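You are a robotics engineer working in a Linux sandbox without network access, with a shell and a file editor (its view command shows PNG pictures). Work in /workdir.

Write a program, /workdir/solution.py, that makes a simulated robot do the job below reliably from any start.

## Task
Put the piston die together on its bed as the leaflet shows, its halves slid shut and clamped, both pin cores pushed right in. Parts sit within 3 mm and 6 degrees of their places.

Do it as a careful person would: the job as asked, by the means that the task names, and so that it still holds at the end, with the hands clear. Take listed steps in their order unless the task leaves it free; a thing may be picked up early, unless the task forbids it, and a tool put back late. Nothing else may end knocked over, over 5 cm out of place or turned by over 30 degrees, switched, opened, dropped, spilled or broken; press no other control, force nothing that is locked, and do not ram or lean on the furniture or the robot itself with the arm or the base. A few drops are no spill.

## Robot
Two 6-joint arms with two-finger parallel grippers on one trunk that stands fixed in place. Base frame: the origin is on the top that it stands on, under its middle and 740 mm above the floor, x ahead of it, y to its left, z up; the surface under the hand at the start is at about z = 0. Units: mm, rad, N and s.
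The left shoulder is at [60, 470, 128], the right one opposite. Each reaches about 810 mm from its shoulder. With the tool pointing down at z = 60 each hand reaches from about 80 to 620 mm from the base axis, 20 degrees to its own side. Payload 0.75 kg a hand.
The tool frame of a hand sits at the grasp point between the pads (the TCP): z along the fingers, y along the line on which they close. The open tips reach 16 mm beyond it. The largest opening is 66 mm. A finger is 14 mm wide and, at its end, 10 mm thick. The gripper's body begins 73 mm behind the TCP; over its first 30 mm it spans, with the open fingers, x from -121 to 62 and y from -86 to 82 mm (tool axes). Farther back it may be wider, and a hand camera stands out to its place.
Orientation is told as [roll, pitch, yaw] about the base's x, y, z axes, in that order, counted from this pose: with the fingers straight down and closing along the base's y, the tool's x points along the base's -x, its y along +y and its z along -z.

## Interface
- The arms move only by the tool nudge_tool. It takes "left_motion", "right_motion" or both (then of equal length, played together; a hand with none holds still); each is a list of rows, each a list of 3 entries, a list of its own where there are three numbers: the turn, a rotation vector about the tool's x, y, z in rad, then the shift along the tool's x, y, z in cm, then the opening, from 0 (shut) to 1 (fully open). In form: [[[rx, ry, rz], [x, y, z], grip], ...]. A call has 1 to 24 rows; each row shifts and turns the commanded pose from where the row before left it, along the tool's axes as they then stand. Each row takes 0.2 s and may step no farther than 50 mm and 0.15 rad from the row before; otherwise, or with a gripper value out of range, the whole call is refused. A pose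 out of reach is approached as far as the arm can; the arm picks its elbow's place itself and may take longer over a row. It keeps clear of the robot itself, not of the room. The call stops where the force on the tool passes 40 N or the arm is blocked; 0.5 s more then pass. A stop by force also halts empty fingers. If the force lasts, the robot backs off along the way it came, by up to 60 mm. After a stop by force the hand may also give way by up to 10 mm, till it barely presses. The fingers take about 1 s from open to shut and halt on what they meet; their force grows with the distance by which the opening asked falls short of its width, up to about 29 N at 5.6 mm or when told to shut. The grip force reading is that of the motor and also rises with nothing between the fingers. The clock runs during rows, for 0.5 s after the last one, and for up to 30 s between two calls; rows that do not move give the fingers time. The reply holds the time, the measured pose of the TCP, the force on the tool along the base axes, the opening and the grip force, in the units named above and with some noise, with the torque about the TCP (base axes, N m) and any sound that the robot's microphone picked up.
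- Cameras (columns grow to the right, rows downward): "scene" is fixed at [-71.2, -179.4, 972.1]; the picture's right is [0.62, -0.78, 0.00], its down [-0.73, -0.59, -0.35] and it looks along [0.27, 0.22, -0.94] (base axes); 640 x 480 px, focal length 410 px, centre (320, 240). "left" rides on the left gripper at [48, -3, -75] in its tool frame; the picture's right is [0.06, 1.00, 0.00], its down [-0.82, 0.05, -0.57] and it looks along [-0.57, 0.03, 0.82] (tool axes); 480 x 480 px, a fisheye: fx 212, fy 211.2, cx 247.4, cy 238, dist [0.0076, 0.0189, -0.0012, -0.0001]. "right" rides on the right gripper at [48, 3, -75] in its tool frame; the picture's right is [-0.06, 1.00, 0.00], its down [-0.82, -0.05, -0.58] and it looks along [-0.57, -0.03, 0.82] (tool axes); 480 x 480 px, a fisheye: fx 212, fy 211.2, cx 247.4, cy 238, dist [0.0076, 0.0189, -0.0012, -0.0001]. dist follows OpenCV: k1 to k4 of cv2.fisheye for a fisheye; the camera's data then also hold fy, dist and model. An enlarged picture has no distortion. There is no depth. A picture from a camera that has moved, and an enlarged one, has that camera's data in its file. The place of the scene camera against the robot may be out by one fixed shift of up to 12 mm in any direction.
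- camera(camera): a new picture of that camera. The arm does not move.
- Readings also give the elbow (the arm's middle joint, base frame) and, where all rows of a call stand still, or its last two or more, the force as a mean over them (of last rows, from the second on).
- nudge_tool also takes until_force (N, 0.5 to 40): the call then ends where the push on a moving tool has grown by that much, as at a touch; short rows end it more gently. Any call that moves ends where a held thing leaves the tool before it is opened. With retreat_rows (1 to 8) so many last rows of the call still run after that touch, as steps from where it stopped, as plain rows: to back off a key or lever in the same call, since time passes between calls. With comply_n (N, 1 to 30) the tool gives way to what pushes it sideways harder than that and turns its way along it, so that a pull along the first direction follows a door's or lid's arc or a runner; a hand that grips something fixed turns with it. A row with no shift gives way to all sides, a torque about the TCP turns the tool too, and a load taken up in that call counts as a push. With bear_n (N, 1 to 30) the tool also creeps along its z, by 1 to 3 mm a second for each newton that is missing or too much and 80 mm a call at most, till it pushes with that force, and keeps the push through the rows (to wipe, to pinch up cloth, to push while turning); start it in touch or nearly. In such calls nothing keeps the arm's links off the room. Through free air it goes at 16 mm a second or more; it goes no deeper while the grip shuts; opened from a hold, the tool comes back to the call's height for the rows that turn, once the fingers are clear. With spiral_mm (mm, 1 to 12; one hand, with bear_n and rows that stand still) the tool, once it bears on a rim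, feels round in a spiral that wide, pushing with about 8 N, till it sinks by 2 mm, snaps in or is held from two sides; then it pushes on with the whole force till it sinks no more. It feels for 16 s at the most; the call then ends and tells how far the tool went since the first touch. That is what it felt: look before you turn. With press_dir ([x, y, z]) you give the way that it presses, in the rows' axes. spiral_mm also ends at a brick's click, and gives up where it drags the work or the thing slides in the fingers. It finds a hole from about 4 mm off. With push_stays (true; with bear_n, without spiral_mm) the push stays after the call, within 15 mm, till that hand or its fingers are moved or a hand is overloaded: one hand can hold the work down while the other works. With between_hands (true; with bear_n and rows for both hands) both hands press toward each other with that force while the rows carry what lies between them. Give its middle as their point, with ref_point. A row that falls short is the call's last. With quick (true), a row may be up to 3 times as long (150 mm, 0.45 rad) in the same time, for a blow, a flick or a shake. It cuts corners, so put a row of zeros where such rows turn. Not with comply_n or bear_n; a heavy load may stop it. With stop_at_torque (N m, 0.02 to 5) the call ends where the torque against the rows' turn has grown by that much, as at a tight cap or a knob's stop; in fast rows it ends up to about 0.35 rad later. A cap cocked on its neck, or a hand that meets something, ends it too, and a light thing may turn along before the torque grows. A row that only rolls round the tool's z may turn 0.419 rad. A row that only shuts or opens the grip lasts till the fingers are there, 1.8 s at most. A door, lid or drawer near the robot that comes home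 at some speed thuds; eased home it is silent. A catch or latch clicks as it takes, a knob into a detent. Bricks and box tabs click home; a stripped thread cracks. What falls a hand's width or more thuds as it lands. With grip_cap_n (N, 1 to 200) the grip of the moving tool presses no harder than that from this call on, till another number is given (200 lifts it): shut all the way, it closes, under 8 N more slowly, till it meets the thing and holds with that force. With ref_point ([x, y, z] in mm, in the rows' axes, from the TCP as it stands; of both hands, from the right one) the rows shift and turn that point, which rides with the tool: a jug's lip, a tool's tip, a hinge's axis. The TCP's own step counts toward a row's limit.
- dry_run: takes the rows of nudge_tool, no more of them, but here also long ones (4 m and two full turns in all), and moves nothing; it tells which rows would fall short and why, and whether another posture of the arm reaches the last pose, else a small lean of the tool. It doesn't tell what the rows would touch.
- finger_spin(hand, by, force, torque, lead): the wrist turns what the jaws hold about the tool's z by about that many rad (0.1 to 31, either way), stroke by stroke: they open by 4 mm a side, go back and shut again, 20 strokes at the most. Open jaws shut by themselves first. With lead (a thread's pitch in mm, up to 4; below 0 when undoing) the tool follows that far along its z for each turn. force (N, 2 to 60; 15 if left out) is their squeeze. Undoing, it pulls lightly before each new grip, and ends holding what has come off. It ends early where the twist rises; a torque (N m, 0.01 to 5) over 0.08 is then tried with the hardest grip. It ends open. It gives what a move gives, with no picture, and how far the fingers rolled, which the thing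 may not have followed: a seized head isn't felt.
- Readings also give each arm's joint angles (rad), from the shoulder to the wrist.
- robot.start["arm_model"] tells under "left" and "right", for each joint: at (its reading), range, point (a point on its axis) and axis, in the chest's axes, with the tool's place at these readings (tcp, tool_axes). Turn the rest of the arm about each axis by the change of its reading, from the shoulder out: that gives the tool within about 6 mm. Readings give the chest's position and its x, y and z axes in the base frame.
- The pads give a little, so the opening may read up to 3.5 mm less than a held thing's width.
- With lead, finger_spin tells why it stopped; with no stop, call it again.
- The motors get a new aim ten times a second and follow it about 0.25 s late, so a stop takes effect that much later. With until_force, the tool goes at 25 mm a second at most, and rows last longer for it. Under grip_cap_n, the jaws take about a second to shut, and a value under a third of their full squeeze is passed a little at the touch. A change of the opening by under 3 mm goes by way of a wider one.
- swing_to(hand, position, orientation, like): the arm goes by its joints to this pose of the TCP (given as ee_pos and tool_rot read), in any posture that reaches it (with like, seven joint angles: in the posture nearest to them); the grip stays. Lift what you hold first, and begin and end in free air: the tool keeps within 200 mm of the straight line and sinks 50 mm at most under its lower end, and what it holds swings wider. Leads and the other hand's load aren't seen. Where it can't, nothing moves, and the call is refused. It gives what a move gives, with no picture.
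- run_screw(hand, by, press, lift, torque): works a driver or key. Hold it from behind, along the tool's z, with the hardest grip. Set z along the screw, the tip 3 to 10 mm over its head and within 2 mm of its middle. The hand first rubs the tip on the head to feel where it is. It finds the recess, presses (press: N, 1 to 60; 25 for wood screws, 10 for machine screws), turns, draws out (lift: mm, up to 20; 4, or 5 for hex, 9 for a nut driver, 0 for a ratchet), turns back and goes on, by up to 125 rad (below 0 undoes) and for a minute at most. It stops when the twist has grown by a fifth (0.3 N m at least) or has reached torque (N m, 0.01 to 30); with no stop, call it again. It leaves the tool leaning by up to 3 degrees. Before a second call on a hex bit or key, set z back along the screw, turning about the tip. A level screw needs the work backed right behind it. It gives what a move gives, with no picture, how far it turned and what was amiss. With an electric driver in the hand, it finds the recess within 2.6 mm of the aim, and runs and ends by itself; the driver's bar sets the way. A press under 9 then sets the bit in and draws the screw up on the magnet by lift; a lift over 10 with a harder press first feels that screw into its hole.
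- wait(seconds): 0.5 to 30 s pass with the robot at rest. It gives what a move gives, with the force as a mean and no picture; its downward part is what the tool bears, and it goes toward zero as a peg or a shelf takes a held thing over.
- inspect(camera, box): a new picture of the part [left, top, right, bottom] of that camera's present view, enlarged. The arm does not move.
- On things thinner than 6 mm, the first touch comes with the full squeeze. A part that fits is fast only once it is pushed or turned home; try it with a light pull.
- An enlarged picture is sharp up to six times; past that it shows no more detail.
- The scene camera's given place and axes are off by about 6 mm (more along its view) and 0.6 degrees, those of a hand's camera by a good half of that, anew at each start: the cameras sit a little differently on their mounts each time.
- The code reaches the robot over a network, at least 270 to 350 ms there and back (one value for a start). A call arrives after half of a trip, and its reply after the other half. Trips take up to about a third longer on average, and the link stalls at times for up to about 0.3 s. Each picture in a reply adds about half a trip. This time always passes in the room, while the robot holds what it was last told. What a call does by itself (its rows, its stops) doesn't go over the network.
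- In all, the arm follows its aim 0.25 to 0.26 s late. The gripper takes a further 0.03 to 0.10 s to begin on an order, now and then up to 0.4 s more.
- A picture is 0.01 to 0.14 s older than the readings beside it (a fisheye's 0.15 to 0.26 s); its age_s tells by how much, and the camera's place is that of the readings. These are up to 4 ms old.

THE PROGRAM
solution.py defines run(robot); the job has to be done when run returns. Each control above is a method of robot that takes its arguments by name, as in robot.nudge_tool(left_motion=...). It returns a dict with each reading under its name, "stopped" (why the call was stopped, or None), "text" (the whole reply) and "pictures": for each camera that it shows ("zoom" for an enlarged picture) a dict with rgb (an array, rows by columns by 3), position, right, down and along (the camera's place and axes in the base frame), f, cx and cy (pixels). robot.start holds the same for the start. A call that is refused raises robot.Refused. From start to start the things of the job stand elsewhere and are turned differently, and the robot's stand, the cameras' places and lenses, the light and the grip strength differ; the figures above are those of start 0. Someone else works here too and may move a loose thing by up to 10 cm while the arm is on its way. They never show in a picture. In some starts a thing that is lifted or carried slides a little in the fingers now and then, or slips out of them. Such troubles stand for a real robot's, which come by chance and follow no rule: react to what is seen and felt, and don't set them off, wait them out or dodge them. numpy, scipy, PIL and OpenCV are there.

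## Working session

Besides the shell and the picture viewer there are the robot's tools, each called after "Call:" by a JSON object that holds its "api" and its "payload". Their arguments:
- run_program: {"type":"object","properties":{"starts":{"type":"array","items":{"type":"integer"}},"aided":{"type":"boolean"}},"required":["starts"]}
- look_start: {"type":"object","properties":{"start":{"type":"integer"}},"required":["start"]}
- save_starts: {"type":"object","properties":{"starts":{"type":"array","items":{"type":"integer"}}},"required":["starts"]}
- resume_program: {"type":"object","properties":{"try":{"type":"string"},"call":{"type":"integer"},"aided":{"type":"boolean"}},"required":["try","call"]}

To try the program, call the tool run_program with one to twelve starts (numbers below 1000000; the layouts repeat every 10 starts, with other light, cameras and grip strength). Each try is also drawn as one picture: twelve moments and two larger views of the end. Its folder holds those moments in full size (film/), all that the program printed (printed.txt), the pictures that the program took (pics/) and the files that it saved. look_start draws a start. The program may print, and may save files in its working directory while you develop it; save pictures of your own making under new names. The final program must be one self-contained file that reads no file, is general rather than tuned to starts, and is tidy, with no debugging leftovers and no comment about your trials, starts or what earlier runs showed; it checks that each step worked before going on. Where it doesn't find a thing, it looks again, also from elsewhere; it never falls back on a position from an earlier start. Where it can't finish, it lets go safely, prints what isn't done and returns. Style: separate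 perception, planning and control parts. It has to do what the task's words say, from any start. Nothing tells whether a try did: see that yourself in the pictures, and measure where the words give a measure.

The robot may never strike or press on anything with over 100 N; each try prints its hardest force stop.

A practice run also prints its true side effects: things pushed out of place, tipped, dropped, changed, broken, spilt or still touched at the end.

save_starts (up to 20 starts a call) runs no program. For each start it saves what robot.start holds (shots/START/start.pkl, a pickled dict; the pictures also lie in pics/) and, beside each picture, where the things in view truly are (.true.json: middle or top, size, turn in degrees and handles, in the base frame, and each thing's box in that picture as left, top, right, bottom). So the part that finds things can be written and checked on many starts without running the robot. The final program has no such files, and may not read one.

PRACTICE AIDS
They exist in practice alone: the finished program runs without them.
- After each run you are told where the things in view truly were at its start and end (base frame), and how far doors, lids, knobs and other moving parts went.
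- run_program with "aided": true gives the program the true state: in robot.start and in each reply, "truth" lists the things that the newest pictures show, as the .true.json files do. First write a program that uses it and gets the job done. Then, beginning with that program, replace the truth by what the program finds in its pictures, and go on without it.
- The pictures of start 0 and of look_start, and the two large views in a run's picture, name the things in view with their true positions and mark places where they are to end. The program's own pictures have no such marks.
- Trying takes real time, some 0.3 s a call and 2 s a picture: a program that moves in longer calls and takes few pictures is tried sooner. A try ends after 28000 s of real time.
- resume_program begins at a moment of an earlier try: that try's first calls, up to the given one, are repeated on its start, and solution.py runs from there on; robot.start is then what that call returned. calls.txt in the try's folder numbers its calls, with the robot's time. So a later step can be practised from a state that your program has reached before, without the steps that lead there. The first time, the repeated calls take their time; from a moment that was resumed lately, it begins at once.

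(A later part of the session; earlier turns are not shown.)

```bash
cd /workdir; cat src/30_vision.py src/35_find.py
```

```text
# =============================================================================================
# Perception: fitting models to the edges in pictures
# =============================================================================================

class Placement:
    """A pose to be estimated, with what was believed of it before: a mean and its information."""

    def __init__(self, pose, spread=None, axes=None):
        self.pose = self.prior = pose
        self.information = None if spread is None else information_of(spread, axes)
        self.covariance = None


def information_of(spread, axes=None):
    """Information of spreads along and about three axes (mm, degrees)."""
    spread = np.r_[spread[:3], np.radians(spread[3:])]
    frame = np.kron(np.eye(2), np.eye(3) if axes is None else axes)
    return frame @ np.diag(spread ** -2.0) @ frame.T


class Body:
    """A mesh at a placement. One that isn't matched only hides what lies behind it."""

    def __init__(self, mesh, placement, matched=True, offset=None):
        self.mesh, self.placement, self.matched = mesh, placement, matched
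        self.offset = offset or Pose()

    @property
    def pose(self):
        return self.placement.pose @ self.offset


class Picture:
    """One camera picture with its lens. Points are given in the camera's own axes."""

    def __init__(self, data, table=None, wide=True):
        self.rgb = data["rgb"]
        self.size = np.array(self.rgb.shape[1::-1])
        self.focal = np.array([data["f"], data.get("fy", data["f"])], float)
        self.centre = np.array([data["cx"], data["cy"]], float) - 0.5
        self.distortion = data["dist"] if data.get("model") == "fisheye" else None
        self.logs = np.log(cv2.GaussianBlur(self.rgb.astype(np.float32), (0, 0), 0.7) + 12.0)
        red, green, blue = self.logs.transpose(2, 0, 1)
        self.colours = np.dstack([self.logs.mean(2), red - green, green - blue])
        self.clipped_red = np.float32(0.1) * (red > math.log(258))
        self.table = self._table_colour(table) if wide else table

    def _table_colour(self, before):
        """The table's colour in this camera: at first, that of the brighter half of what lies ahead."""
        if before is None:
            ahead = self.colours[40:200, 110:370].reshape(-1, 3)
            before = np.median(ahead[ahead[:, 0] >= np.median(ahead[:, 0])], 0)
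        wooden = (np.abs(self.colours - before) < [0.7, 0.12, 0.13]).all(2)
        return np.median(self.colours[wooden], 0) if wooden.sum() > 2000 else before

    def without_dark(self):
        """A copy in which all that is much darker than the table looks alike."""
        flat = copy.copy(self)
        flat.logs = np.dstack([np.clip(self.colours[..., 0] - self.table[0], -0.6, -0.25) * 3] * 3)
        return flat

    def _bent(self, angle):
        return angle * (1 + sum(k * angle ** (2 * i + 2) for i, k in enumerate(self.distortion)))

    def project(self, points):
        if self.distortion is None:
            return self.centre + self.focal * points[..., :2] / np.maximum(points[..., 2:], 1e-3)
        radius = np.linalg.norm(points[..., :2], axis=-1, keepdims=True) + 1e-9
        angle = np.arctan2(radius, points[..., 2:])
        return self.centre + self.focal * self._bent(angle) * points[..., :2] / radius

    def rays(self, pixels):
        flat = (np.asarray(pixels, float) - self.centre) / self.focal
        if self.distortion is None:
            return unit(np.c_[flat, np.ones(len(flat))])
        radius = np.linalg.norm(flat, axis=1, keepdims=True) + 1e-9
        angles = np.linspace(0, 1.8, 400)
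        angle = np.interp(radius, self._bent(angles), angles)
        return np.c_[np.sin(angle) * flat / radius, np.cos(angle)]

    def shows(self, pixels, margin=3):
        inside = ((pixels > margin) & (pixels < self.size - 1 - margin)).all(-1)
        if self.distortion is not None:
            inside &= np.linalg.norm(pixels - self.centre, axis=-1) < 240 - margin
        return inside

    def sample(self, image, pixels):
        grid = pixels.astype(np.float32)
        return cv2.remap(image, grid[..., 0], grid[..., 1], cv2.INTER_LINEAR,
                         borderMode=cv2.BORDER_REPLICATE)

    def likeness(self, pixels, material):
        """How much the colour at a grid of pixels is like the material's, from 0 to 1."""
        middle, spread = COLOURS[material]
        miss = self.sample(self.colours, pixels) - self.table - middle
        miss[..., 1] += np.clip(-miss[..., 1], 0, self.sample(self.clipped_red, pixels))
        return (1 / (1 + ((miss / spread) ** 2).sum(-1) ** 2 / 4)).astype(np.float32)


def cast(bodies, eye, rays):
    """What each ray meets first: its distance, the body's number, the normal and the material."""
    depth, owner = np.full(len(rays), 1e5), np.full(len(rays), -1)
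    normal, material = np.zeros((len(rays), 3)), np.zeros(len(rays), int)
    for number, body in enumerate(bodies):
        pose = body.pose
        distance, face = body.mesh.cast(pose.inverse(eye), rays @ pose.R)
        closer = distance < depth
        depth[closer], owner[closer] = distance[closer], number
        normal[closer] = body.mesh.normals[face[closer]] @ pose.R.T
        material[closer] = body.mesh.materials[face[closer]]
    return depth, owner, normal, material


class EdgePoints:
    """Points along those edges of the bodies that should show in a picture."""

    def __init__(self, picture, camera, bodies, spacing=6.0):
        self.picture, self.camera, self.bodies = picture, camera, bodies
        found = [self._candidates(number, body, spacing)
                 for number, body in enumerate(bodies) if body.matched]
        self.owner, self.edge, self.fraction, self.local, self.tangent = (
            np.concatenate(column) for column in zip(*found))
        self.materials = np.zeros((len(self.owner), 2), int)
        self.normal = np.zeros((len(self.owner), 2))
        seen = self.in_camera()
        self.keep(picture.shows(picture.project(seen)) & (seen[:, 2] > 5))
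        self._keep_visible()

    def __len__(self):
        return len(self.owner)

    def _candidates(self, number, body, spacing):
        mesh, to_camera = body.mesh, self.camera.pose.inverse @ body.pose
        eye = to_camera.inverse.t
        facing = (mesh.normals @ eye > mesh.offsets)[mesh.edge_faces]
        edges = np.flatnonzero((facing[:, 0] != facing[:, 1]) | (mesh.sharp & facing.all(1)))
        start, end = (mesh.points[mesh.edges[edges, k]] for k in range(2))
        pixels = np.linalg.norm(unit(end - eye) - unit(start - eye), axis=1) * self.picture.focal[0]
        counts = np.diff(np.r_[0, np.floor(np.cumsum(pixels / spacing) + 0.5)]).astype(int)
        which = np.repeat(np.arange(len(edges)), counts)
        rank = np.arange(len(which)) - np.repeat(np.cumsum(counts) - counts, counts)
        fraction = (rank + 0.5) / counts[which]
        span = (end - start)[which]
        return (np.full(len(which), number), edges[which], fraction,
                start[which] + fraction[:, None] * span, unit(span))

    def keep(self, mask):
        for name in ("owner", "edge", "fraction", "local", "tangent", "materials", "normal"):
            setattr(self, name, getattr(self, name)[mask])

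    def in_world(self, along=0.0):
        points = self.local + along * self.tangent
        for number in np.unique(self.owner):
            points[self.owner == number] = self.bodies[number].pose(points[self.owner == number])
        return points

    def in_camera(self, along=0.0):
        return self.camera.pose.inverse(self.in_world(along))

    def pixels(self):
        return self.picture.project(self.in_camera())

    def _keep_visible(self):
        """Looks just beside each point on both sides, and keeps it where the two differ."""
        pose, count = self.camera.pose, len(self)
        seen = self.in_camera()
        pixels, distance = self.picture.project(seen), np.linalg.norm(seen, axis=1)
        along = unit(self.picture.project(self.in_camera(0.05)) - pixels)
        self.normal = along[:, ::-1] * [1, -1]
        beside = np.concatenate([pixels - 0.7 * self.normal, pixels + 0.7 * self.normal])
        rays = self.picture.rays(beside) @ pose.R.T
        rays, depth, owner, normal, material = (value.reshape(2, count, *value.shape[1:])
                                                for value in (rays, *cast(self.bodies, pose.t, rays)))
        slack = 0.4 + 2.0 * distance / self.picture.focal[0]
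        off_face = np.abs(((pose(seen) - pose.t - rays * depth[..., None]) * normal).sum(2))
        own = owner == self.owner
        unhidden = ((depth > distance - slack) | (off_face < np.where(own, 0.8, 0.05))).all(0) & own.any(0)
        differs = ((material[0] != material[1]) | ((normal[0] * normal[1]).sum(1) < 0.87)
                   | (np.abs(depth[0] - depth[1]) > 2 * slack + 1.5))
        self.materials = material.T
        self.keep(unhidden & differs)

    def profiles(self, reach):
        """At each pixel up to `reach` across each point: the strength of the picture's edges,
        whether one runs the right way there, and the brightness."""
        pixels, steps = self.pixels(), np.arange(-reach - 2, reach + 3)
        line = pixels[:, None] + steps[None, :, None] * self.normal[:, None]
        along = self.normal[:, None, ::-1] * [1, -1]
        rows = [self.picture.sample(self.picture.logs, line + k * along) for k in (-1.5, 0, 1.5)]
        colour = sum(rows) / 3
        change = colour[:, 2:] - colour[:, :-2]
        light = change.mean(2)
        strength = np.sqrt(light ** 2 + 3.0 * ((change - light[..., None]) ** 2).sum(2))
        lengthwise = np.abs(rows[2] - rows[0]).mean(2)[:, 1:-1]
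        aligned = (strength > 0.9 * lengthwise) & self.picture.shows(line[:, 1:-1], 1)
        return strength, aligned, np.exp(colour).mean(2)

    def search(self, reach, hypotheses=3):
        """Notes the picture's best edges across each point, and how much each is to be trusted."""
        strength, aligned, brightness = self.profiles(reach)
        middle = strength[:, 1:-1]
        peak = (middle > strength[:, :-2]) & (middle >= strength[:, 2:]) & aligned[:, 1:-1]
        trust = np.where(peak, np.clip((middle - 0.025) / (middle + 0.08), 0, 1), 0)
        steepness = np.log((strength + 1e-4) * (brightness[:, 2:] + brightness[:, :-2]))
        before, middle, after = steepness[:, :-2], steepness[:, 1:-1], steepness[:, 2:]
        place = np.arange(-reach, reach + 1) + np.clip(
            0.5 * (before - after) / np.minimum(before - 2 * middle + after, -0.1), -1.3, 1.3)
        rank = trust * np.exp(-0.5 * (np.arange(-reach, reach + 1) / reach) ** 2)
        best = np.argsort(-rank, axis=1)[:, :hypotheses]
        self.trust = np.take_along_axis(trust, best, 1)
        self.found = (np.where(self.trust > 0, np.take_along_axis(place, best, 1), 0)
                      + (self.pixels() * self.normal).sum(1)[:, None])

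    def misses(self):
        return self.found - (self.pixels() * self.normal).sum(1)[:, None]

    def pull(self, blur):
        """Each point's weight and its way to the edges that it may belong to, in pixels."""
        miss = self.misses()
        share = self.trust * np.exp(-0.5 * (miss / blur) ** 2)
        total = share.sum(1)
        return total / (total + 0.15), (share * miss).sum(1) / (total + 1e-9)

    def slopes(self):
        """For each free placement, how its six steps move each point across its edge."""
        seen, world, pose = self.in_camera(), self.in_world(), self.camera.pose
        here = self.picture.project(seen)
        slope = np.stack([((self.picture.project(seen + 0.01 * axis) - here) * self.normal).sum(1)
                          for axis in np.eye(3)], 1) * 100 @ pose.R.T
        result = {}
        if self.camera.information is not None:
            result[self.camera] = -np.c_[slope, np.cross(world - pose.t, slope)]
        for number in np.unique(self.owner):
            placement = self.bodies[number].placement
            if placement.information is not None:
                own = (self.owner == number)[:, None]
                rows = own * np.c_[slope, np.cross(world - placement.pose.t, slope)]
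                result[placement] = result.get(placement, 0) + rows
        return result

    def support(self, body=None, within=1.3):
        """How many of a body's points lie on an edge of the picture, and how many were sought."""
        own = np.ones(len(self), bool) if body is None else self.owner == self.bodies.index(body)
        hit = ((self.trust > 0.1) & (np.abs(self.misses()) < within)).any(1)
        return int((hit & own).sum()), int(own.sum())


def adjust(point_sets, blurs):
    """Moves all free placements till the points lie on the edges found, ever more narrowly."""
    for blur in blurs:
        terms = [(points.slopes(), *points.pull(blur)) for points in point_sets if len(points)]
        free = list({placement: None for slopes, _, _ in terms for placement in slopes})
        if not free:
            return
        slots = {placement: slice(6 * i, 6 * i + 6) for i, placement in enumerate(free)}
        matrix, vector = np.zeros((6 * len(free),) * 2), np.zeros(6 * len(free))
        for slopes, weight, way in terms:
            rows = np.zeros((len(way), len(vector)))
            for placement, block in slopes.items():
                rows[:, slots[placement]] = block
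            weight = weight / (1.5 * max(blur, 1.0)) ** 2
            matrix += rows.T @ (rows * weight[:, None])
            vector += rows.T @ (weight * way)
        for placement, slot in slots.items():
            matrix[slot, slot] += placement.information
            vector[slot] += placement.information @ placement.prior.minus(placement.pose)
        covariance = np.linalg.inv(matrix)
        step = covariance @ vector
        for placement, slot in slots.items():
            placement.pose = placement.pose.stepped(step[slot])
            placement.covariance = covariance[slot, slot]


def fit(views, reaches=(10, 4), spacing=6.0):
    """Fits the free placements to views (picture, camera, bodies); gives their edge points."""
    for reach in reaches:
        point_sets = [EdgePoints(picture, camera, bodies, spacing)
                      for picture, camera, bodies in views]
        for points in point_sets:
            if len(points):
                points.search(int(reach))
            else:
                points.trust = points.found = np.zeros((0, 1))
        adjust(point_sets, np.geomspace(reach / 2, max(0.8, reach / 8), 6))
    return point_sets


def best_shift(points, reach):
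    """The shift in the picture, up to `reach` pixels, that lays the most points on edges."""
    strength, aligned, _ = points.profiles(int(reach * 1.5))
    score = (strength / (strength + 0.15) * aligned).astype(np.float32)
    score = cv2.GaussianBlur(cv2.dilate(score, np.ones((1, 3))), (7, 1), 1.5)
    score -= cv2.blur(score, (21, 1))
    steps = np.arange(-reach, reach + 1, max(1, reach // 20))
    shifts = np.stack(np.meshgrid(steps, steps), -1).reshape(-1, 2)
    column = np.rint(points.normal @ shifts.T).astype(int) + score.shape[1] // 2
    return shifts[np.argmax(np.take_along_axis(score, column, 1).sum(0))]
# =============================================================================================
# Perception: finding things and keeping track of them
# =============================================================================================

# How far a thing's place may be from the last estimate (mm and degrees, along and about x, y, z).
FIXED = (0.15, 0.15, 0.02, 0.01, 0.01, 0.1)
STANDING = (1.5, 1.5, 0.1, 0.1, 0.1, 1.5)
SLIDING = (0.3, 0.4, 0.02, 0.02, 0.02, 0.5)
SEATED = (0.4, 0.4, 0.4, 0.7, 0.7, 0.7)
FOUND = (2.0, 2.0, 0.3, 0.2, 0.2, 2.0)
GUESSED = (6.0, 6.0, 0.3, 0.2, 0.2, 10.0)
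FREE = (4.0, 4.0, 4.0, 6.0, 6.0, 6.0)


def covariance_of(spread):
    return np.linalg.inv(information_of(spread))


class Thing:
    """A part or fixture on the bench; its pose is None while it isn't known to lie anywhere."""

    def __init__(self, name):
        self.name, self.kind = name, KINDS[name]
        self.pose = self.covariance = self.drift = self.former = self.lost_at = None
        self.loose = name != "bed" and name not in SEATS
        self.sighted = self.doubted = self.fitted = self.fallen = False
        self.way_out, self.tried, self.vain_searches = UP, [], 0

    def put(self, pose, spread, drift):
        self.pose, self.covariance, self.drift = pose, covariance_of(spread), drift
        self.doubted = False

    def lift(self):
        self.former, self.pose = self.pose or self.former, None

    def lose(self, at, fallen=False):
        self.lift()
        self.lost_at, self.way_out, self.fallen = at, UP, self.fallen or fallen

    def body(self, matched=True):
        placement = Placement(self.pose)
        if matched and self.drift is not None:
            placement.information = np.linalg.inv(self.covariance + covariance_of(self.drift))
        return Body(self.kind.mesh, placement, matched)

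    @property
    def centre(self):
        return self.pose(self.kind.mesh.centre)

    @property
    def socketed(self):
        """Whether the thing was taken out of a socket."""
        return self.name in ("side core", "wedge core", "dowel") and self.former.tilt < 10


class View:
    """A picture, the camera's placement, and the bodies that ride with the camera."""

    def __init__(self, picture, camera, riders):
        self.picture, self.camera, self.riders = picture, camera, riders

    def fixed(self):
        camera = Placement(self.camera.pose)
        return View(self.picture, camera,
                    [Body(body.mesh, camera, False, body.offset) for body in self.riders])

    def with_bodies(self, bodies):
        return self.picture, self.camera, bodies + self.riders

    def pixels(self, points):
        return self.picture.project(self.camera.pose.inverse(points))

    def backdrop(self, pixels, known, floor):
        """Where, in a grid of pixels, a floor of this height should show beside the gripper and
        the known bodies, and how much the picture is like that floor there."""
        grid = np.stack(np.meshgrid(*(np.arange(1.5, n, 4) for n in self.picture.size)), -1)
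        pose = self.camera.pose
        rays = self.picture.rays(grid.reshape(-1, 2)) @ pose.R.T
        depth, owner, _, materials = cast(self.riders + list(known), pose.t, rays)
        height = np.where(owner < 0, 0.0, pose.t[2] + depth * rays[:, 2]) - floor
        on_floor = (owner < 0) & (floor == 0) | (owner >= len(self.riders)) & (floor > 0) & (abs(height - 3) < 6)
        share, likeness = 0.0, 0.0
        for material in np.unique(np.r_[TABLE, materials[on_floor]]):
            own = np.float32(on_floor & (materials == material)).reshape(grid.shape[:2])
            own = self.picture.sample(cv2.blur(own, (2, 2), anchor=(0, 0)), (pixels - 3.5) / 4)
            share, likeness = share + own, np.maximum(likeness, (own > 0) * self.picture.likeness(pixels, material))
        return (share > 0.8) & self.picture.shows(pixels), likeness

    def colour_match(self, body, others):
        """How well the visible surface of a body has its colours, and how much of it is visible."""
        kind_points = body.mesh.points[body.mesh.fans]
        random = np.random.default_rng(0)
        area = np.linalg.norm(np.cross(*(kind_points[:, k] - kind_points[:, 0] for k in (1, 2))), axis=1)
        chosen = kind_points[random.choice(len(area), 400, p=area / area.sum())]
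        points = body.pose((random.dirichlet([1, 1, 1], 400)[:, :, None] * chosen).sum(1))
        eye, pixels = self.camera.pose.t, self.pixels(points)
        rays = unit(points - eye)
        on_body = cast([body], eye, rays)[1] == 0
        _, owner, _, materials = cast([body] + others + self.riders, eye, rays)
        seen = (owner == 0) & self.picture.shows(pixels)
        likeness = np.zeros(len(points))
        for material in np.unique(materials[seen]):
            own = seen & (materials == material)
            likeness[own] = self.picture.likeness(pixels[None, own], material)[0]
        return likeness.sum() / max(seen.sum(), 1), seen.sum() / max(on_body.sum(), 1)

    def sees_through(self, body, others):
        """Whether the edges of other bodies that a body would hide show all the same."""
        points = EdgePoints(*self.with_bodies([Body(other.mesh, other.placement) for other in others]), 3.0)
        eye = self.camera.pose.t
        ways = points.in_world() - eye
        points.keep(cast([body], eye, unit(ways))[0] < np.linalg.norm(ways, axis=1))
        if len(points) < 12:
            return False
        points.search(3)
        hit, sought = points.support()
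        return hit > 0.62 * sought


def aim_camera(view, bodies, reach):
    """Turns the camera so that the bodies' edges shift onto the picture's."""
    points = EdgePoints(*view.with_bodies(bodies), 8.0)
    if len(points) > 20:
        middle = points.pixels().mean(0)
        old, new = view.picture.rays([middle, middle + best_shift(points, reach)])
        view.camera.pose = view.camera.pose @ Pose(R=turn(np.cross(new, old)))


class Search:
    """Looks for a kind of thing in a view, by laying its outline over a map of the colours."""

    AREA = (-90.0, 560.0, -560.0, 560.0)

    def __init__(self, view, kind, floor, height, known):
        self.eye, self.kind, self.floor, self.height = view.camera.pose.t, kind, floor, height
        x0, x1, y0, y1 = self.AREA
        self.corner, self.cell = np.array([x0, y0]), kind.spacing / 0.8
        self.reach = int(1.25 * kind.whole.radius / self.cell) + 6
        grid = np.stack(np.meshgrid(np.arange(x0, x1, self.cell), np.arange(y0, y1, self.cell),
                                    [height], indexing="ij"), -1)[:, :, 0]
        pixels = view.pixels(grid)
        seen, bare = view.backdrop(pixels, known, floor)
        seen &= unit(self.eye - grid)[..., 2] > 0.55
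        self.maps = {material: np.where(seen, view.picture.likeness(pixels, material), np.float32(0.15))
                     for material in np.unique(kind.looks[1])}
        self.maps[TABLE] = np.where(seen, bare, np.float32(0.55))

    def _templates(self, pose, eye):
        """For each material, weights that reward it where it should show: the floor's round about."""
        points, materials, reach = pose(self.kind.looks[0]), self.kind.looks[1], self.reach
        order = np.argsort(points[:, 2])
        flat = eye + (points - eye) * (self.height - eye[2]) / np.minimum(points[:, 2:] - eye[2], -20)
        cells = np.rint((flat[order, :2] - pose(self.kind.whole.centre)[:2]) / self.cell)
        cells = np.clip(cells.astype(int) + reach, 0, 2 * reach)
        shown = np.zeros((2 * reach + 1,) * 2, np.uint8)
        shown[cells[:, 0], cells[:, 1]] = materials[order]
        inside = (shown != TABLE).astype(np.uint8)
        halo = cv2.dilate(inside, np.ones((9, 9))) > cv2.dilate(inside, np.ones((3, 3)))
        counts = {material: (shown == material).sum() for material in self.maps if material != TABLE}
        total = sum(math.sqrt(count) for count in counts.values())
        weights = {material: 0.5 * (shown == material) / (math.sqrt(max(count, 1)) * total)
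                   for material, count in counts.items()}
        weights[TABLE] = 0.5 * (halo / halo.sum() - inside / inside.sum())
        return weights

    def _score(self, maps, weights):
        return sum(cv2.filter2D(maps[material], -1, weights[material].astype(np.float32),
                                borderType=cv2.BORDER_REPLICATE) for material in maps)

    def _resting(self, R, cell):
        return self.kind.resting(R, np.r_[self.corner + self.cell * np.array(cell), self.floor])

    def _seeds(self, turns, count):
        """The cells where the thing, seen from straight above, fits best in some turn."""
        merit = np.max([self._score(self.maps, self._templates(self._resting(R, (0, 0)), np.r_[self.corner, 1e5]))
                        for R in turns[::2]], 0)
        merit = cv2.GaussianBlur(merit, (0, 0), 1.0)
        peaks = np.argwhere(merit == cv2.dilate(merit, np.ones((self.reach // 2 * 2 + 1,) * 2)))
        return [cell for cell in peaks[np.argsort(-merit[tuple(peaks.T)])[:count]]
                if merit[tuple(cell)] > 0.6 * merit.max()]

    def matches(self, turns, seeds=4):
        """(score, pose) of the best place round each seed for each turn."""
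        found, play = [], self.reach // 2
        for cell in self._seeds(turns, seeds):
            low = np.maximum(cell - self.reach - play, 0)
            window = tuple(slice(*ends) for ends in zip(low, cell + self.reach + play + 1))
            maps = {material: image[window] for material, image in self.maps.items()}
            for R in turns:
                score = self._score(maps, self._templates(self._resting(R, cell), self.eye))
                best = low + np.unravel_index(score.argmax(), score.shape)
                found.append((float(score.max()), self._resting(R, best)))
        return found


def turns_of(kind, rest=np.eye(3), span=360.0):
    """The different turns of a thing that rests this way up."""
    upright = abs(rest[2, 2]) > 0.9
    if upright and kind.repeats == 0:
        return [rest]
    span = min(span, 360.0 / kind.repeats if upright else 360.0)
    count = math.ceil(span / np.clip(800 / kind.whole.radius, 6, 20))
    return [about_z(span * ((k + 0.5) / count - 0.5)) @ rest for k in range(count)]


def candidates(views, kind, turns, known, floor=0.0, count=5):
    """The likeliest distinct poses of a kind of thing in the views, beside the known bodies."""
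    height = floor + np.ptp(kind.whole.points @ turns[0][2]) / 2
    found = [match for view in views for match in Search(view, kind, floor, height, known).matches(turns)]
    best = []
    for score, pose in sorted(found, key=lambda match: -match[0]):
        apart = [pose.minus(other) for other in best]
        if score > 0.25 and all(np.linalg.norm(step[:3]) > 12 or np.linalg.norm(step[3:]) > 0.5
                                for step in apart):
            best.append(pose)
        if len(best) == count:
            break
    return best


def judge(views, mesh, placement, others, reaches=(8, 4, 3)):
    """Fits a body to views whose cameras are known. Gives its share of edges that are found
    and how well its colours match, in the views that show enough of it."""
    body = Body(mesh, placement)
    views = [view.fixed() for view in views]
    views = [view for view in views if view.colour_match(body, others)[1] > 0.25]
    if not views:
        return 0.0, 0.0
    point_sets = fit([view.with_bodies([body] + others) for view in views], reaches, 3.0)
    hit, sought = np.sum([points.support(body) for points in point_sets], 0)
    colour, visible = np.array([view.colour_match(body, others) for view in views]).T
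    return hit / max(sought, 15), float(colour @ visible / max(visible.sum(), 1e-6))


def buried(points, bodies):
    """Whether a good part of the points lie under the table's top or under that of the bodies."""
    eye = points.mean(0) + 1000 * UP
    covered = cast(bodies, eye, unit(points - eye))[0] < np.linalg.norm(points - eye, axis=1) - 2.5
    return (covered | (points[:, 2] < -2.5)).mean() > 0.08


def find_leaflet(views, known):
    """The leaflet's pose: its foot is where, ahead of the bed, bare table gives way to paper."""
    cell, corner = 4.0, np.array([200.0, -480.0])
    grid = np.stack(np.meshgrid(np.arange(corner[0], 660, cell), np.arange(corner[1], 481, cell),
                                [0.0], indexing="ij"), -1)[:, :, 0]
    paper, count = 0.0, 0.3
    for view in views:
        pixels = view.pixels(grid)
        seen, bare = view.backdrop(pixels, known, 0.0)
        paper = paper + seen * (view.picture.likeness(pixels, CREAM) - bare)
        count = count + seen
    paper = np.float32(paper / count)
    offsets = np.stack(np.meshgrid(np.arange(-40, 41), np.arange(-70, 71), [0], indexing="ij"), -1)[:, :, 0]
    best = (0.0, None)
    for yaw in np.arange(-26, 26.1, 1.5):
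        x, y, _ = np.moveaxis(cell * offsets @ about_z(yaw), -1, 0)
        card, round_about = (x > 0) & (x < 30) & (abs(y) < 214), (abs(x) < 30) & (abs(y) < 260)
        score = cv2.filter2D(paper, -1, np.float32(2.0 * card - round_about) / round_about.sum(),
                             borderType=cv2.BORDER_CONSTANT)
        if score.max() > best[0]:
            x, y = corner + cell * np.array(np.unravel_index(score.argmax(), score.shape))
            best = (score.max(), placed(x, y, 0, yaw))
    return best[1] if best[0] > 0.15 else None
```

```bash
cd /workdir; cat src/40_eye.py; cat src/50_control.py
```

```text
# =============================================================================================
# Perception: the camera on a hand
# =============================================================================================

# How far a held thing may have moved in the fingers, along and about the tool's axes.
GRIPPED = (0.3, 0.3, 0.5, 0.7, 1.2, 0.7)
CLOSED_ON = (1.5, 1.5, 0.4, 2.0, 2.0, 4.0)
SLIPPED = (1.5, 0.6, 4.0, 2.0, 8.0, 2.0)


class Bench:
    """What is known of the things on the table."""

    def __init__(self):
        self.bed, self.leaflet = Thing("bed"), None
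        self.things = [self.bed]

    def add(self, name):
        self.things.append(Thing(name))
        return self.things[-1]

    def known(self, *but):
        return [thing for thing in self.things if thing.pose is not None and thing not in but]

    def missing(self):
        return [thing for thing in self.things if thing.pose is None or thing.doubted]

    def scenery(self, *but):
        card = [Body(KINDS["leaflet"].mesh, Placement(self.leaflet), False)] if self.leaflet else []
        return card + [thing.body(False) for thing in self.known(*but) if not thing.doubted]

    def _likeliest(self, thing, views, poses, spread, lying=False):
        """The merit and the fitted pose of the best of some guesses; no merit, if none holds.
        A thing that is `lying` about must be on top of the others."""
        others, mesh, best = self.scenery(thing), thing.kind.whole, (0.0, None)
        for pose in poses:
            body = Body(mesh, Placement(pose, spread))
            edges, colour = judge(views, mesh, body.placement, others)
            if edges > 0.62 and colour > 0.45 and edges + colour > best[0] and not (lying and (
                    buried(body.pose(thing.kind.points[::4]), others) or views[0].sees_through(body, others))):
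                best = (edges + colour, body.pose)
            if best[0] > 1.5:
                break
        return best

    def find(self, thing, views):
        """Seeks a thing that stands on the table. A rack brings its parts with it."""
        kind = thing.kind
        merit, pose = self._likeliest(
            thing, views, candidates(views, kind, turns_of(kind), self.scenery(thing)), GUESSED)
        if merit:
            thing.put(pose, FOUND, STANDING if thing.loose else FIXED)
            for name, seat in SEATS.get(thing.name, []):
                self.add(name).put(thing.pose @ seat, (2.0, 2.0, 0.4, 0.7, 0.7, 2.0), SEATED)
        return merit > 0

    def find_again(self, thing, views, places):
        """Seeks a part at some likely places, and any way up on the table, the bed and the die."""
        kind, known = thing.kind, self.scenery(thing)
        floors = [0.0] + [BED_TOP, BED_TOP + HALF_HEIGHT] * thing.fallen
        found = [(*self._likeliest(thing, views, places, (2.0, 2.0, 1.0, 2.0, 2.0, 3.0)), FOUND, SEATED)]
        guesses = [candidates(views, kind, turns_of(kind, rest), known, floor, 3)
                   for floor in floors for rest in kind.rests]
        found += [(*self._likeliest(thing, views, poses, GUESSED, True), FOUND, STANDING) for poses in guesses]
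        if thing.fallen and max(one[0] for one in found) < 1.4:
            found += [(*self._likeliest(thing, views, poses, FREE, True), FREE, SEATED) for poses in guesses]
        merit, *estimate = max(found, key=lambda one: one[0])
        if merit > 1.25:
            thing.put(*estimate)
        return merit > 1.25


def gripper_bodies(placement, tool, gap, matched=False):
    """The gripper's bodies, where the tool has this pose within the placement."""
    sides = [tool @ side @ Pose([0, gap / 2, 0]) for side in (Pose(), MIRROR)]
    return ([Body(FINGER, placement, matched, side) for side in sides]
            + [Body(KNUCKLE, placement, False, side) for side in sides]
            + [Body(PALM, placement, False, tool)])


class Eye:
    """Keeps an arm's calibration, the things' places and the held thing's pose up to date."""

    def __init__(self, robot, bench, arm):
        self.robot, self.bench, self.arm, self.calibration = robot, bench, arm, arm.calibration
        self.lens, self.last = Picture(robot.start["pictures"][arm.hand]), None
        self.finger_pictures = []
        self.measure_fingers(self.lens)

    def snap(self, focus=None, size=170):
        """A new view: the whole picture, or the part round a point enlarged."""
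        arm = self.arm
        if focus is None:
            data = self.robot.camera(camera=arm.hand)["pictures"][arm.hand]
        else:
            pixel = self.lens.project(self.calibration.camera(arm.angles).pose.inverse(focus))
            corner = np.clip(pixel - size / 2, 60, 420 - size).astype(int)
            box = np.r_[corner, corner + size].tolist()
            data = self.robot.inspect(camera=arm.hand, box=box)["pictures"]["zoom"]
        picture = Picture(data, self.lens.table, focus is None)
        if focus is None:
            self.lens = picture
        camera, tool = self.calibration.camera(arm.angles), self.calibration.camera_in_tool.inverse
        riders = gripper_bodies(camera, tool, arm.gap)
        if arm.held:
            riders.append(Body(arm.held.kind.mesh, camera, False, tool @ arm.hold))
        self.last = View(picture, camera, riders)
        return self.last

    def locate(self, view, widen=1.0):
        """Fits the camera and the known things to a view. Tells whether that worked."""
        things = self.bench.known()
        bodies = [thing.body(not thing.doubted) for thing in things]
        spread = np.sqrt(np.diag(np.linalg.inv(view.camera.information)))
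        reach = widen * 3 * view.picture.focal[0] * (spread[:3].max() / 200 + spread[3:].max())
        aim_camera(view, bodies, int(np.clip(reach, 8, 60)))
        points, = fit([view.with_bodies(bodies)], (8 * widen, 4, 3), 5.0)
        hit, sought = points.support()
        if hit < 30 or hit < 0.5 * sought:
            view.camera.pose = view.camera.prior
            return False
        self.calibration.learn(self.arm.angles, view.camera)
        for thing, body in zip(things, bodies):
            hit, sought = points.support(body)
            thing.sighted = sought >= 12 and hit >= 0.55 * sought
            if thing.sighted and thing.drift is not None:
                thing.pose, thing.covariance = body.pose, body.placement.covariance
            elif thing.loose and not thing.fitted and sought >= 25 and hit < 0.35 * sought:
                thing.doubted = True
        return True

    def locate_by_bed(self, view):
        """Finds the bed in a view whose camera may be far from where it is thought to be."""
        bed, forecast = self.bench.bed, view.camera.pose
        for apparent in candidates([view], bed.kind, turns_of(bed.kind, span=48), [], count=3):
            placement = Placement(bed.pose or apparent, None if bed.pose else (40, 40, 0.01, 0.01, 0.01, 20))
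            view.camera.pose = placement.pose @ apparent.inverse @ forecast
            body = Body(bed.kind.mesh, placement)
            aim_camera(view, [body], 20)
            hit, sought = fit([view.with_bodies([body])], (16, 12, 8, 5, 3), 4.0)[0].support()
            if hit > 60 and hit > 0.65 * sought:
                bed.pose = body.pose
                view.camera.information = self.calibration.loosen_base(self.arm.angles)
                view.camera.prior = forecast
                fit([view.with_bodies([bed.body()])], (4, 3), 4.0)
                self.calibration.learn(self.arm.angles, view.camera)
                return True
        view.camera.pose = forecast
        return False

    def look(self, focus=None):
        """Takes a picture and learns from it. Gives the view, or None if it couldn't be placed."""
        view = self.snap(focus)
        located = self.calibration.anchored and (self.locate(view) or self.locate(view, 2.5))
        if not located and focus is None:
            located = self.locate_by_bed(view)
        return view if located else None

    def measure(self, thing, poses):
        """Looks closely at a thing just let go of, and fits it from the first of the poses, or from
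        another that suits the picture much better. Gives the pose, or None if it isn't there."""
        thing.put(poses[0], SEATED, SEATED)
        thing.doubted = True
        view, mesh = self.look(thing.centre) or self.last, thing.kind.mesh
        best = (0.3, None)
        for pose in poses:
            placement = Placement(pose, ((0.5, 0.5, 1.0) if pose.tilt < 45 else (0.3, 1.0, 0.1)) + (1.0,) * 3)
            edges, colour = judge([view], mesh, placement, self.bench.scenery(), (6, 3))
            if edges - 0.12 * (pose is not poses[0]) > best[0] and colour > 0.2:
                best = (edges, placement.pose)
            if best[0] > 0.68:
                break
        return best[1]

    def measure_fingers(self, picture):
        """Learns where the empty fingers lie before the camera: first from their bare outline."""
        self.finger_pictures.append((picture, self.arm.gap))
        mount, camera, fits = self.calibration.mount, Placement(Pose()), []
        for first, reaches in ((Pose(), (24, 16, 10, 5)), (self.calibration.fingers, (4,))):
            placement = Placement(Pose(), (4.0, 4.0, 4.0, 0.4, 0.4, 0.4))
            placement.pose = mount.inverse @ first @ mount
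            views = [(picture, camera, gripper_bodies(placement, mount.inverse, gap, True))
                     for picture, gap in self.finger_pictures]
            fit([(picture.without_dark(), *rest) for picture, *rest in views], reaches, 4.0)
            fits.append((sum(points.support()[0] for points in fit(views, (3, 2), 4.0)), placement))
        self.calibration.fingers = mount @ max(fits, key=lambda one: one[0])[1].pose @ mount.inverse

    def _fit_held(self, view, spread, reaches, first=Pose()):
        """Fits the held part to a view. Gives its edges found and sought, and its pose in the tool."""
        arm, camera = self.arm, Placement(view.camera.pose)
        tool = camera.pose @ self.calibration.camera_in_tool.inverse
        placement = Placement(tool @ Pose(PAD), spread, tool.R)
        placement.pose = placement.pose @ first
        body = Body(arm.held.kind.mesh, placement, True, Pose(-PAD) @ arm.gripped)
        others = self.bench.scenery() + gripper_bodies(Placement(tool), Pose(), arm.gap)
        points, = fit([(view.picture, camera, [body] + others)], reaches, 4.0)
        return (*points.support(within=1.6), tool.inverse @ body.pose)

    def see_gripped(self, view):
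        """Finds how the fingers have moved the part in closing on it."""
        self.see_held(view, CLOSED_ON)
        self.arm.gripped, self.arm.slid = self.arm.hold, False

    def see_held(self, view, spread=GRIPPED):
        """Finds how the held part lies in the fingers, and whether it has slid there."""
        arm = self.arm
        hit, sought, hold = self._fit_held(view, spread, (8, 5, 3))
        firsts = [Pose()] if hit > 0.6 * sought else [placed(yaw=-4), placed(yaw=4)] + [
            Pose([0, 0, z], about_y(lean)) for z in (0, 4) for lean in (0, -12, 12)]
        slipped = max((self._fit_held(view, SLIPPED, (16, 10, 6, 3), first) for first in firsts),
                      key=lambda one: one[0] / (one[1] + 20))
        if slipped[0] / (slipped[1] + 20) > max(hit / (sought + 20) + 0.08, 0.42):
            hit, sought, hold = slipped
            arm.gripped, arm.slid = hold, True
        if hit > max(15, 0.4 * sought):
            arm.hold = hold
        else:
            arm.slid = True
# =============================================================================================
# Control: moving a soft arm with sticky joints to where it should be
# =============================================================================================

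class Friction:
    """How far each joint trails its command: the middle and the half-width of its dead band.
    The shoulder sags and sticks the more the farther the arm is stretched out."""

    STRETCHED = np.array([[0, -0.024, 0, 0, 0, 0], [0, 0.011, 0, 0, 0, 0]])
    LOADED = np.array([0.1, 1.0, 1.0, 0.3, 0.5, 0.2])

    def __init__(self):
        self.middle = np.array([0.0, -15.0, -7.0, 0.0, 0.0, 0.0]) / 1000
        self.width = np.array([2.3, 11.5, 8.5, 2.5, 4.0, 4.0]) / 1000
        self.covariance = np.array([np.diag([0.008 * loaded, 0.25 * width]) ** 2
                                    for loaded, width in zip(self.LOADED, self.width)])

    def lead(self, way, reach):
        middle, width = self.STRETCHED * (reach / 400 - 1)
        return self.middle + middle + way * (self.width + width)

    def learn(self, miss, way, driven, travel):
        self.covariance[:, 0, 0] += self.LOADED ** 2 * (0.001 ** 2 + (0.004 * travel) ** 2)
        self.covariance[:, 1, 1] += (0.02 * self.width) ** 2
        slopes = np.c_[np.ones(6), way]
        spread = np.einsum("jab,jb->ja", self.covariance, slopes)
        gain = spread / ((spread * slopes).sum(1) + 0.002 ** 2)[:, None] * driven[:, None]
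        self.middle = self.middle + gain[:, 0] * miss
        self.width = np.clip(self.width + gain[:, 1] * miss, 0.0005, 0.04)
        self.covariance -= gain[:, :, None] * spread[:, None, :]

    def doubt(self):
        """Allows for a change of the load."""
        self.covariance[:, 0, 0] += (0.01 * self.LOADED) ** 2


def row(step, opening):
    return [turn_vector(step.R).tolist(), (step.t / 10).tolist(), float(np.clip(opening / FULL_GAP, 0, 1))]


class Arm:
    """One arm and its gripper. All poses are true poses of the tool, as far as they are known."""

    SETTLING_ROWS = 3

    def __init__(self, robot, hand):
        self.robot, self.hand = robot, hand
        self.calibration = Calibration(robot.start, hand)
        self.linkage = self.calibration.linkage
        self.friction = Friction()
        self._note(robot.start)
        self.aim = self.commanded = self.angles
        self.way, self.queued = np.zeros(6), []
        self.take_over(robot.start)
        self.opening = FULL_GAP
        self.held = self.hold = self.gripped = None
        self.slid = False

    @property
    def pose(self):
        return self.calibration.tool(self.angles)

    def _note(self, reply):
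        angles = np.array(reply[self.hand + "_joint angles"], float)[self.linkage.moving]
        self.angles = self.linkage.inverse(read_tool(reply, self.hand), angles)
        self.gap = reply[self.hand + "_finger_gap"]
        self.stopped, self.force = reply["stopped"], np.array(reply[self.hand + "_contact_force"])

    def take_over(self, reply):
        """Makes the pose that was read the commanded one, from which all rows count."""
        self._note(self.robot.swing_to(
            hand=self.hand, position=list(reply[self.hand + "_ee_pos"]),
            orientation=list(reply[self.hand + "_tool_rot"]), like=list(reply[self.hand + "_joint angles"])))

    def _rows(self, steps):
        rows, last = [], self.linkage.forward(self.commanded)[0]
        for aim, opening in steps:
            pose = self.linkage.forward(aim)[0]
            change = pose.minus(last)
            count = int(max(np.linalg.norm(change[:3]) / 49, np.linalg.norm(change[3:]) / 0.147)) + 1
            for left in range(count, 0, -1):
                following = last.toward(pose, 1 / left)
                step, last = last.inverse @ following, following
                rows.append(row(step, opening))
        return rows

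    def _send(self, aims, **options):
        """Plays what is queued and then the joint aims; tells whether the arm got through."""
        steps, self.queued = self.queued + [(aim, self.opening) for aim in aims], []
        rows = self._rows(steps)
        for first in range(0, len(rows), 24):
            reply = self.robot.nudge_tool(**{self.hand + "_motion": rows[first:first + 24]}, **options)
            self._note(reply)
            if self.stopped or "out of reach" in reply["text"] or "would meet" in reply["text"]:
                self.aim = self.commanded = self.angles
                self.friction.doubt()
                return False
        self.aim = self.commanded = steps[-1][0]
        return True

    def _lead(self, angles):
        wrist = self.linkage.forward(angles)[0]([0, 0, -200])
        return self.friction.lead(self.way, np.linalg.norm((wrist - self.linkage.points[0])[:2]))

    def _spare_reversals(self, step, angles, tip, way):
        """A joint step that puts the tip as well beside its way, but rather leans the tool a little
        or misses the depth than turn the shoulder or the elbow back through its dead band."""
        tool, jacobian = self.linkage.forward(angles)
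        along = np.outer(way, way)
        weights = np.block([[(np.eye(3) - along) / 0.2 + along / 1.0, np.zeros((3, 3))],
                            [np.zeros((3, 3)), np.eye(3) / math.radians(0.4)]])
        effect, options = weights @ lever(tool.R @ tip) @ jacobian, []
        for moving in ([0, 1, 2, 3, 4, 5], [0, 2, 3, 4, 5], [0, 1, 3, 4, 5], [0, 3, 4, 5]):
            option = np.zeros(6)
            option[moving] = np.linalg.lstsq(effect[:, moving], effect @ step, rcond=None)[0]
            turned_back = (option * self.way < 0)[1:3].sum()
            options.append((((effect @ (option - step)) ** 2).sum() + 8 * turned_back, option))
        return min(options, key=lambda one: one[0])[1]

    def follow(self, poses, opening=None, touching=False, fine=None):
        """Leads each joint through its dead band so that the tool passes through the poses.
        For a fine move, `fine` gives the tool's point that matters and the way it is going."""
        self.opening = self.opening if opening is None else opening
        before = self.angles
        self.calibration.travel(np.linalg.norm(poses[-1].minus(self.pose) * [1, 1, 1, 100, 100, 100]))
        aims, aim, reached, driven = [], self.aim, self.angles, np.zeros(6, bool)
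        for pose in poses:
            step = self.calibration.angles_for(pose, reached) - reached
            if fine:
                step = self._spare_reversals(step, reached, *fine)
            moves = np.abs(step) > 0.0007
            self.way = np.where(moves, np.sign(step), self.way)
            reached, driven = reached + moves * step, driven | moves
            aim = np.where(moves, reached + self._lead(reached), aim)
            aims.append(aim)
        through = self._send(aims + [aim] * self.SETTLING_ROWS)
        if through and not touching:
            self.friction.learn(reached - self.angles, self.way, driven,
                                np.linalg.norm(self.angles - before))
        return through

    def can_follow(self, poses):
        """Asks the robot whether the arm gets through the poses without meeting itself."""
        rows, last, angles = [], self.linkage.forward(self.commanded)[0], self.angles
        for number, pose in enumerate(poses):
            angles = self.calibration.angles_for(pose, angles)
            if (len(poses) - 1 - number) % math.ceil(len(poses) / 24) == 0:
                following = self.linkage.forward(angles)[0]
                step, last = last.inverse @ following, following
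                rows.append(row(step, self.opening))
        try:
            return "fall short" not in self.robot.dry_run(**{self.hand + "_motion": rows})["text"]
        except self.robot.Refused:
            return False

    def relax(self, share=1.0):
        """Begins the next move by taking the strain out of the joints, where they stand."""
        self.way = np.zeros(6)
        self.aim = self.aim + share * (self.angles + self._lead(self.angles) - self.aim)
        self.queued.append((self.aim, self.opening))
        self.friction.doubt()

    def open(self, opening):
        """Begins the next move by opening the fingers."""
        self.opening = opening
        self.queued += [(self.aim, opening)] * 2

    def shut(self, force):
        self.opening = 0.0
        self._send([self.aim] * 2, grip_cap_n=force)
```

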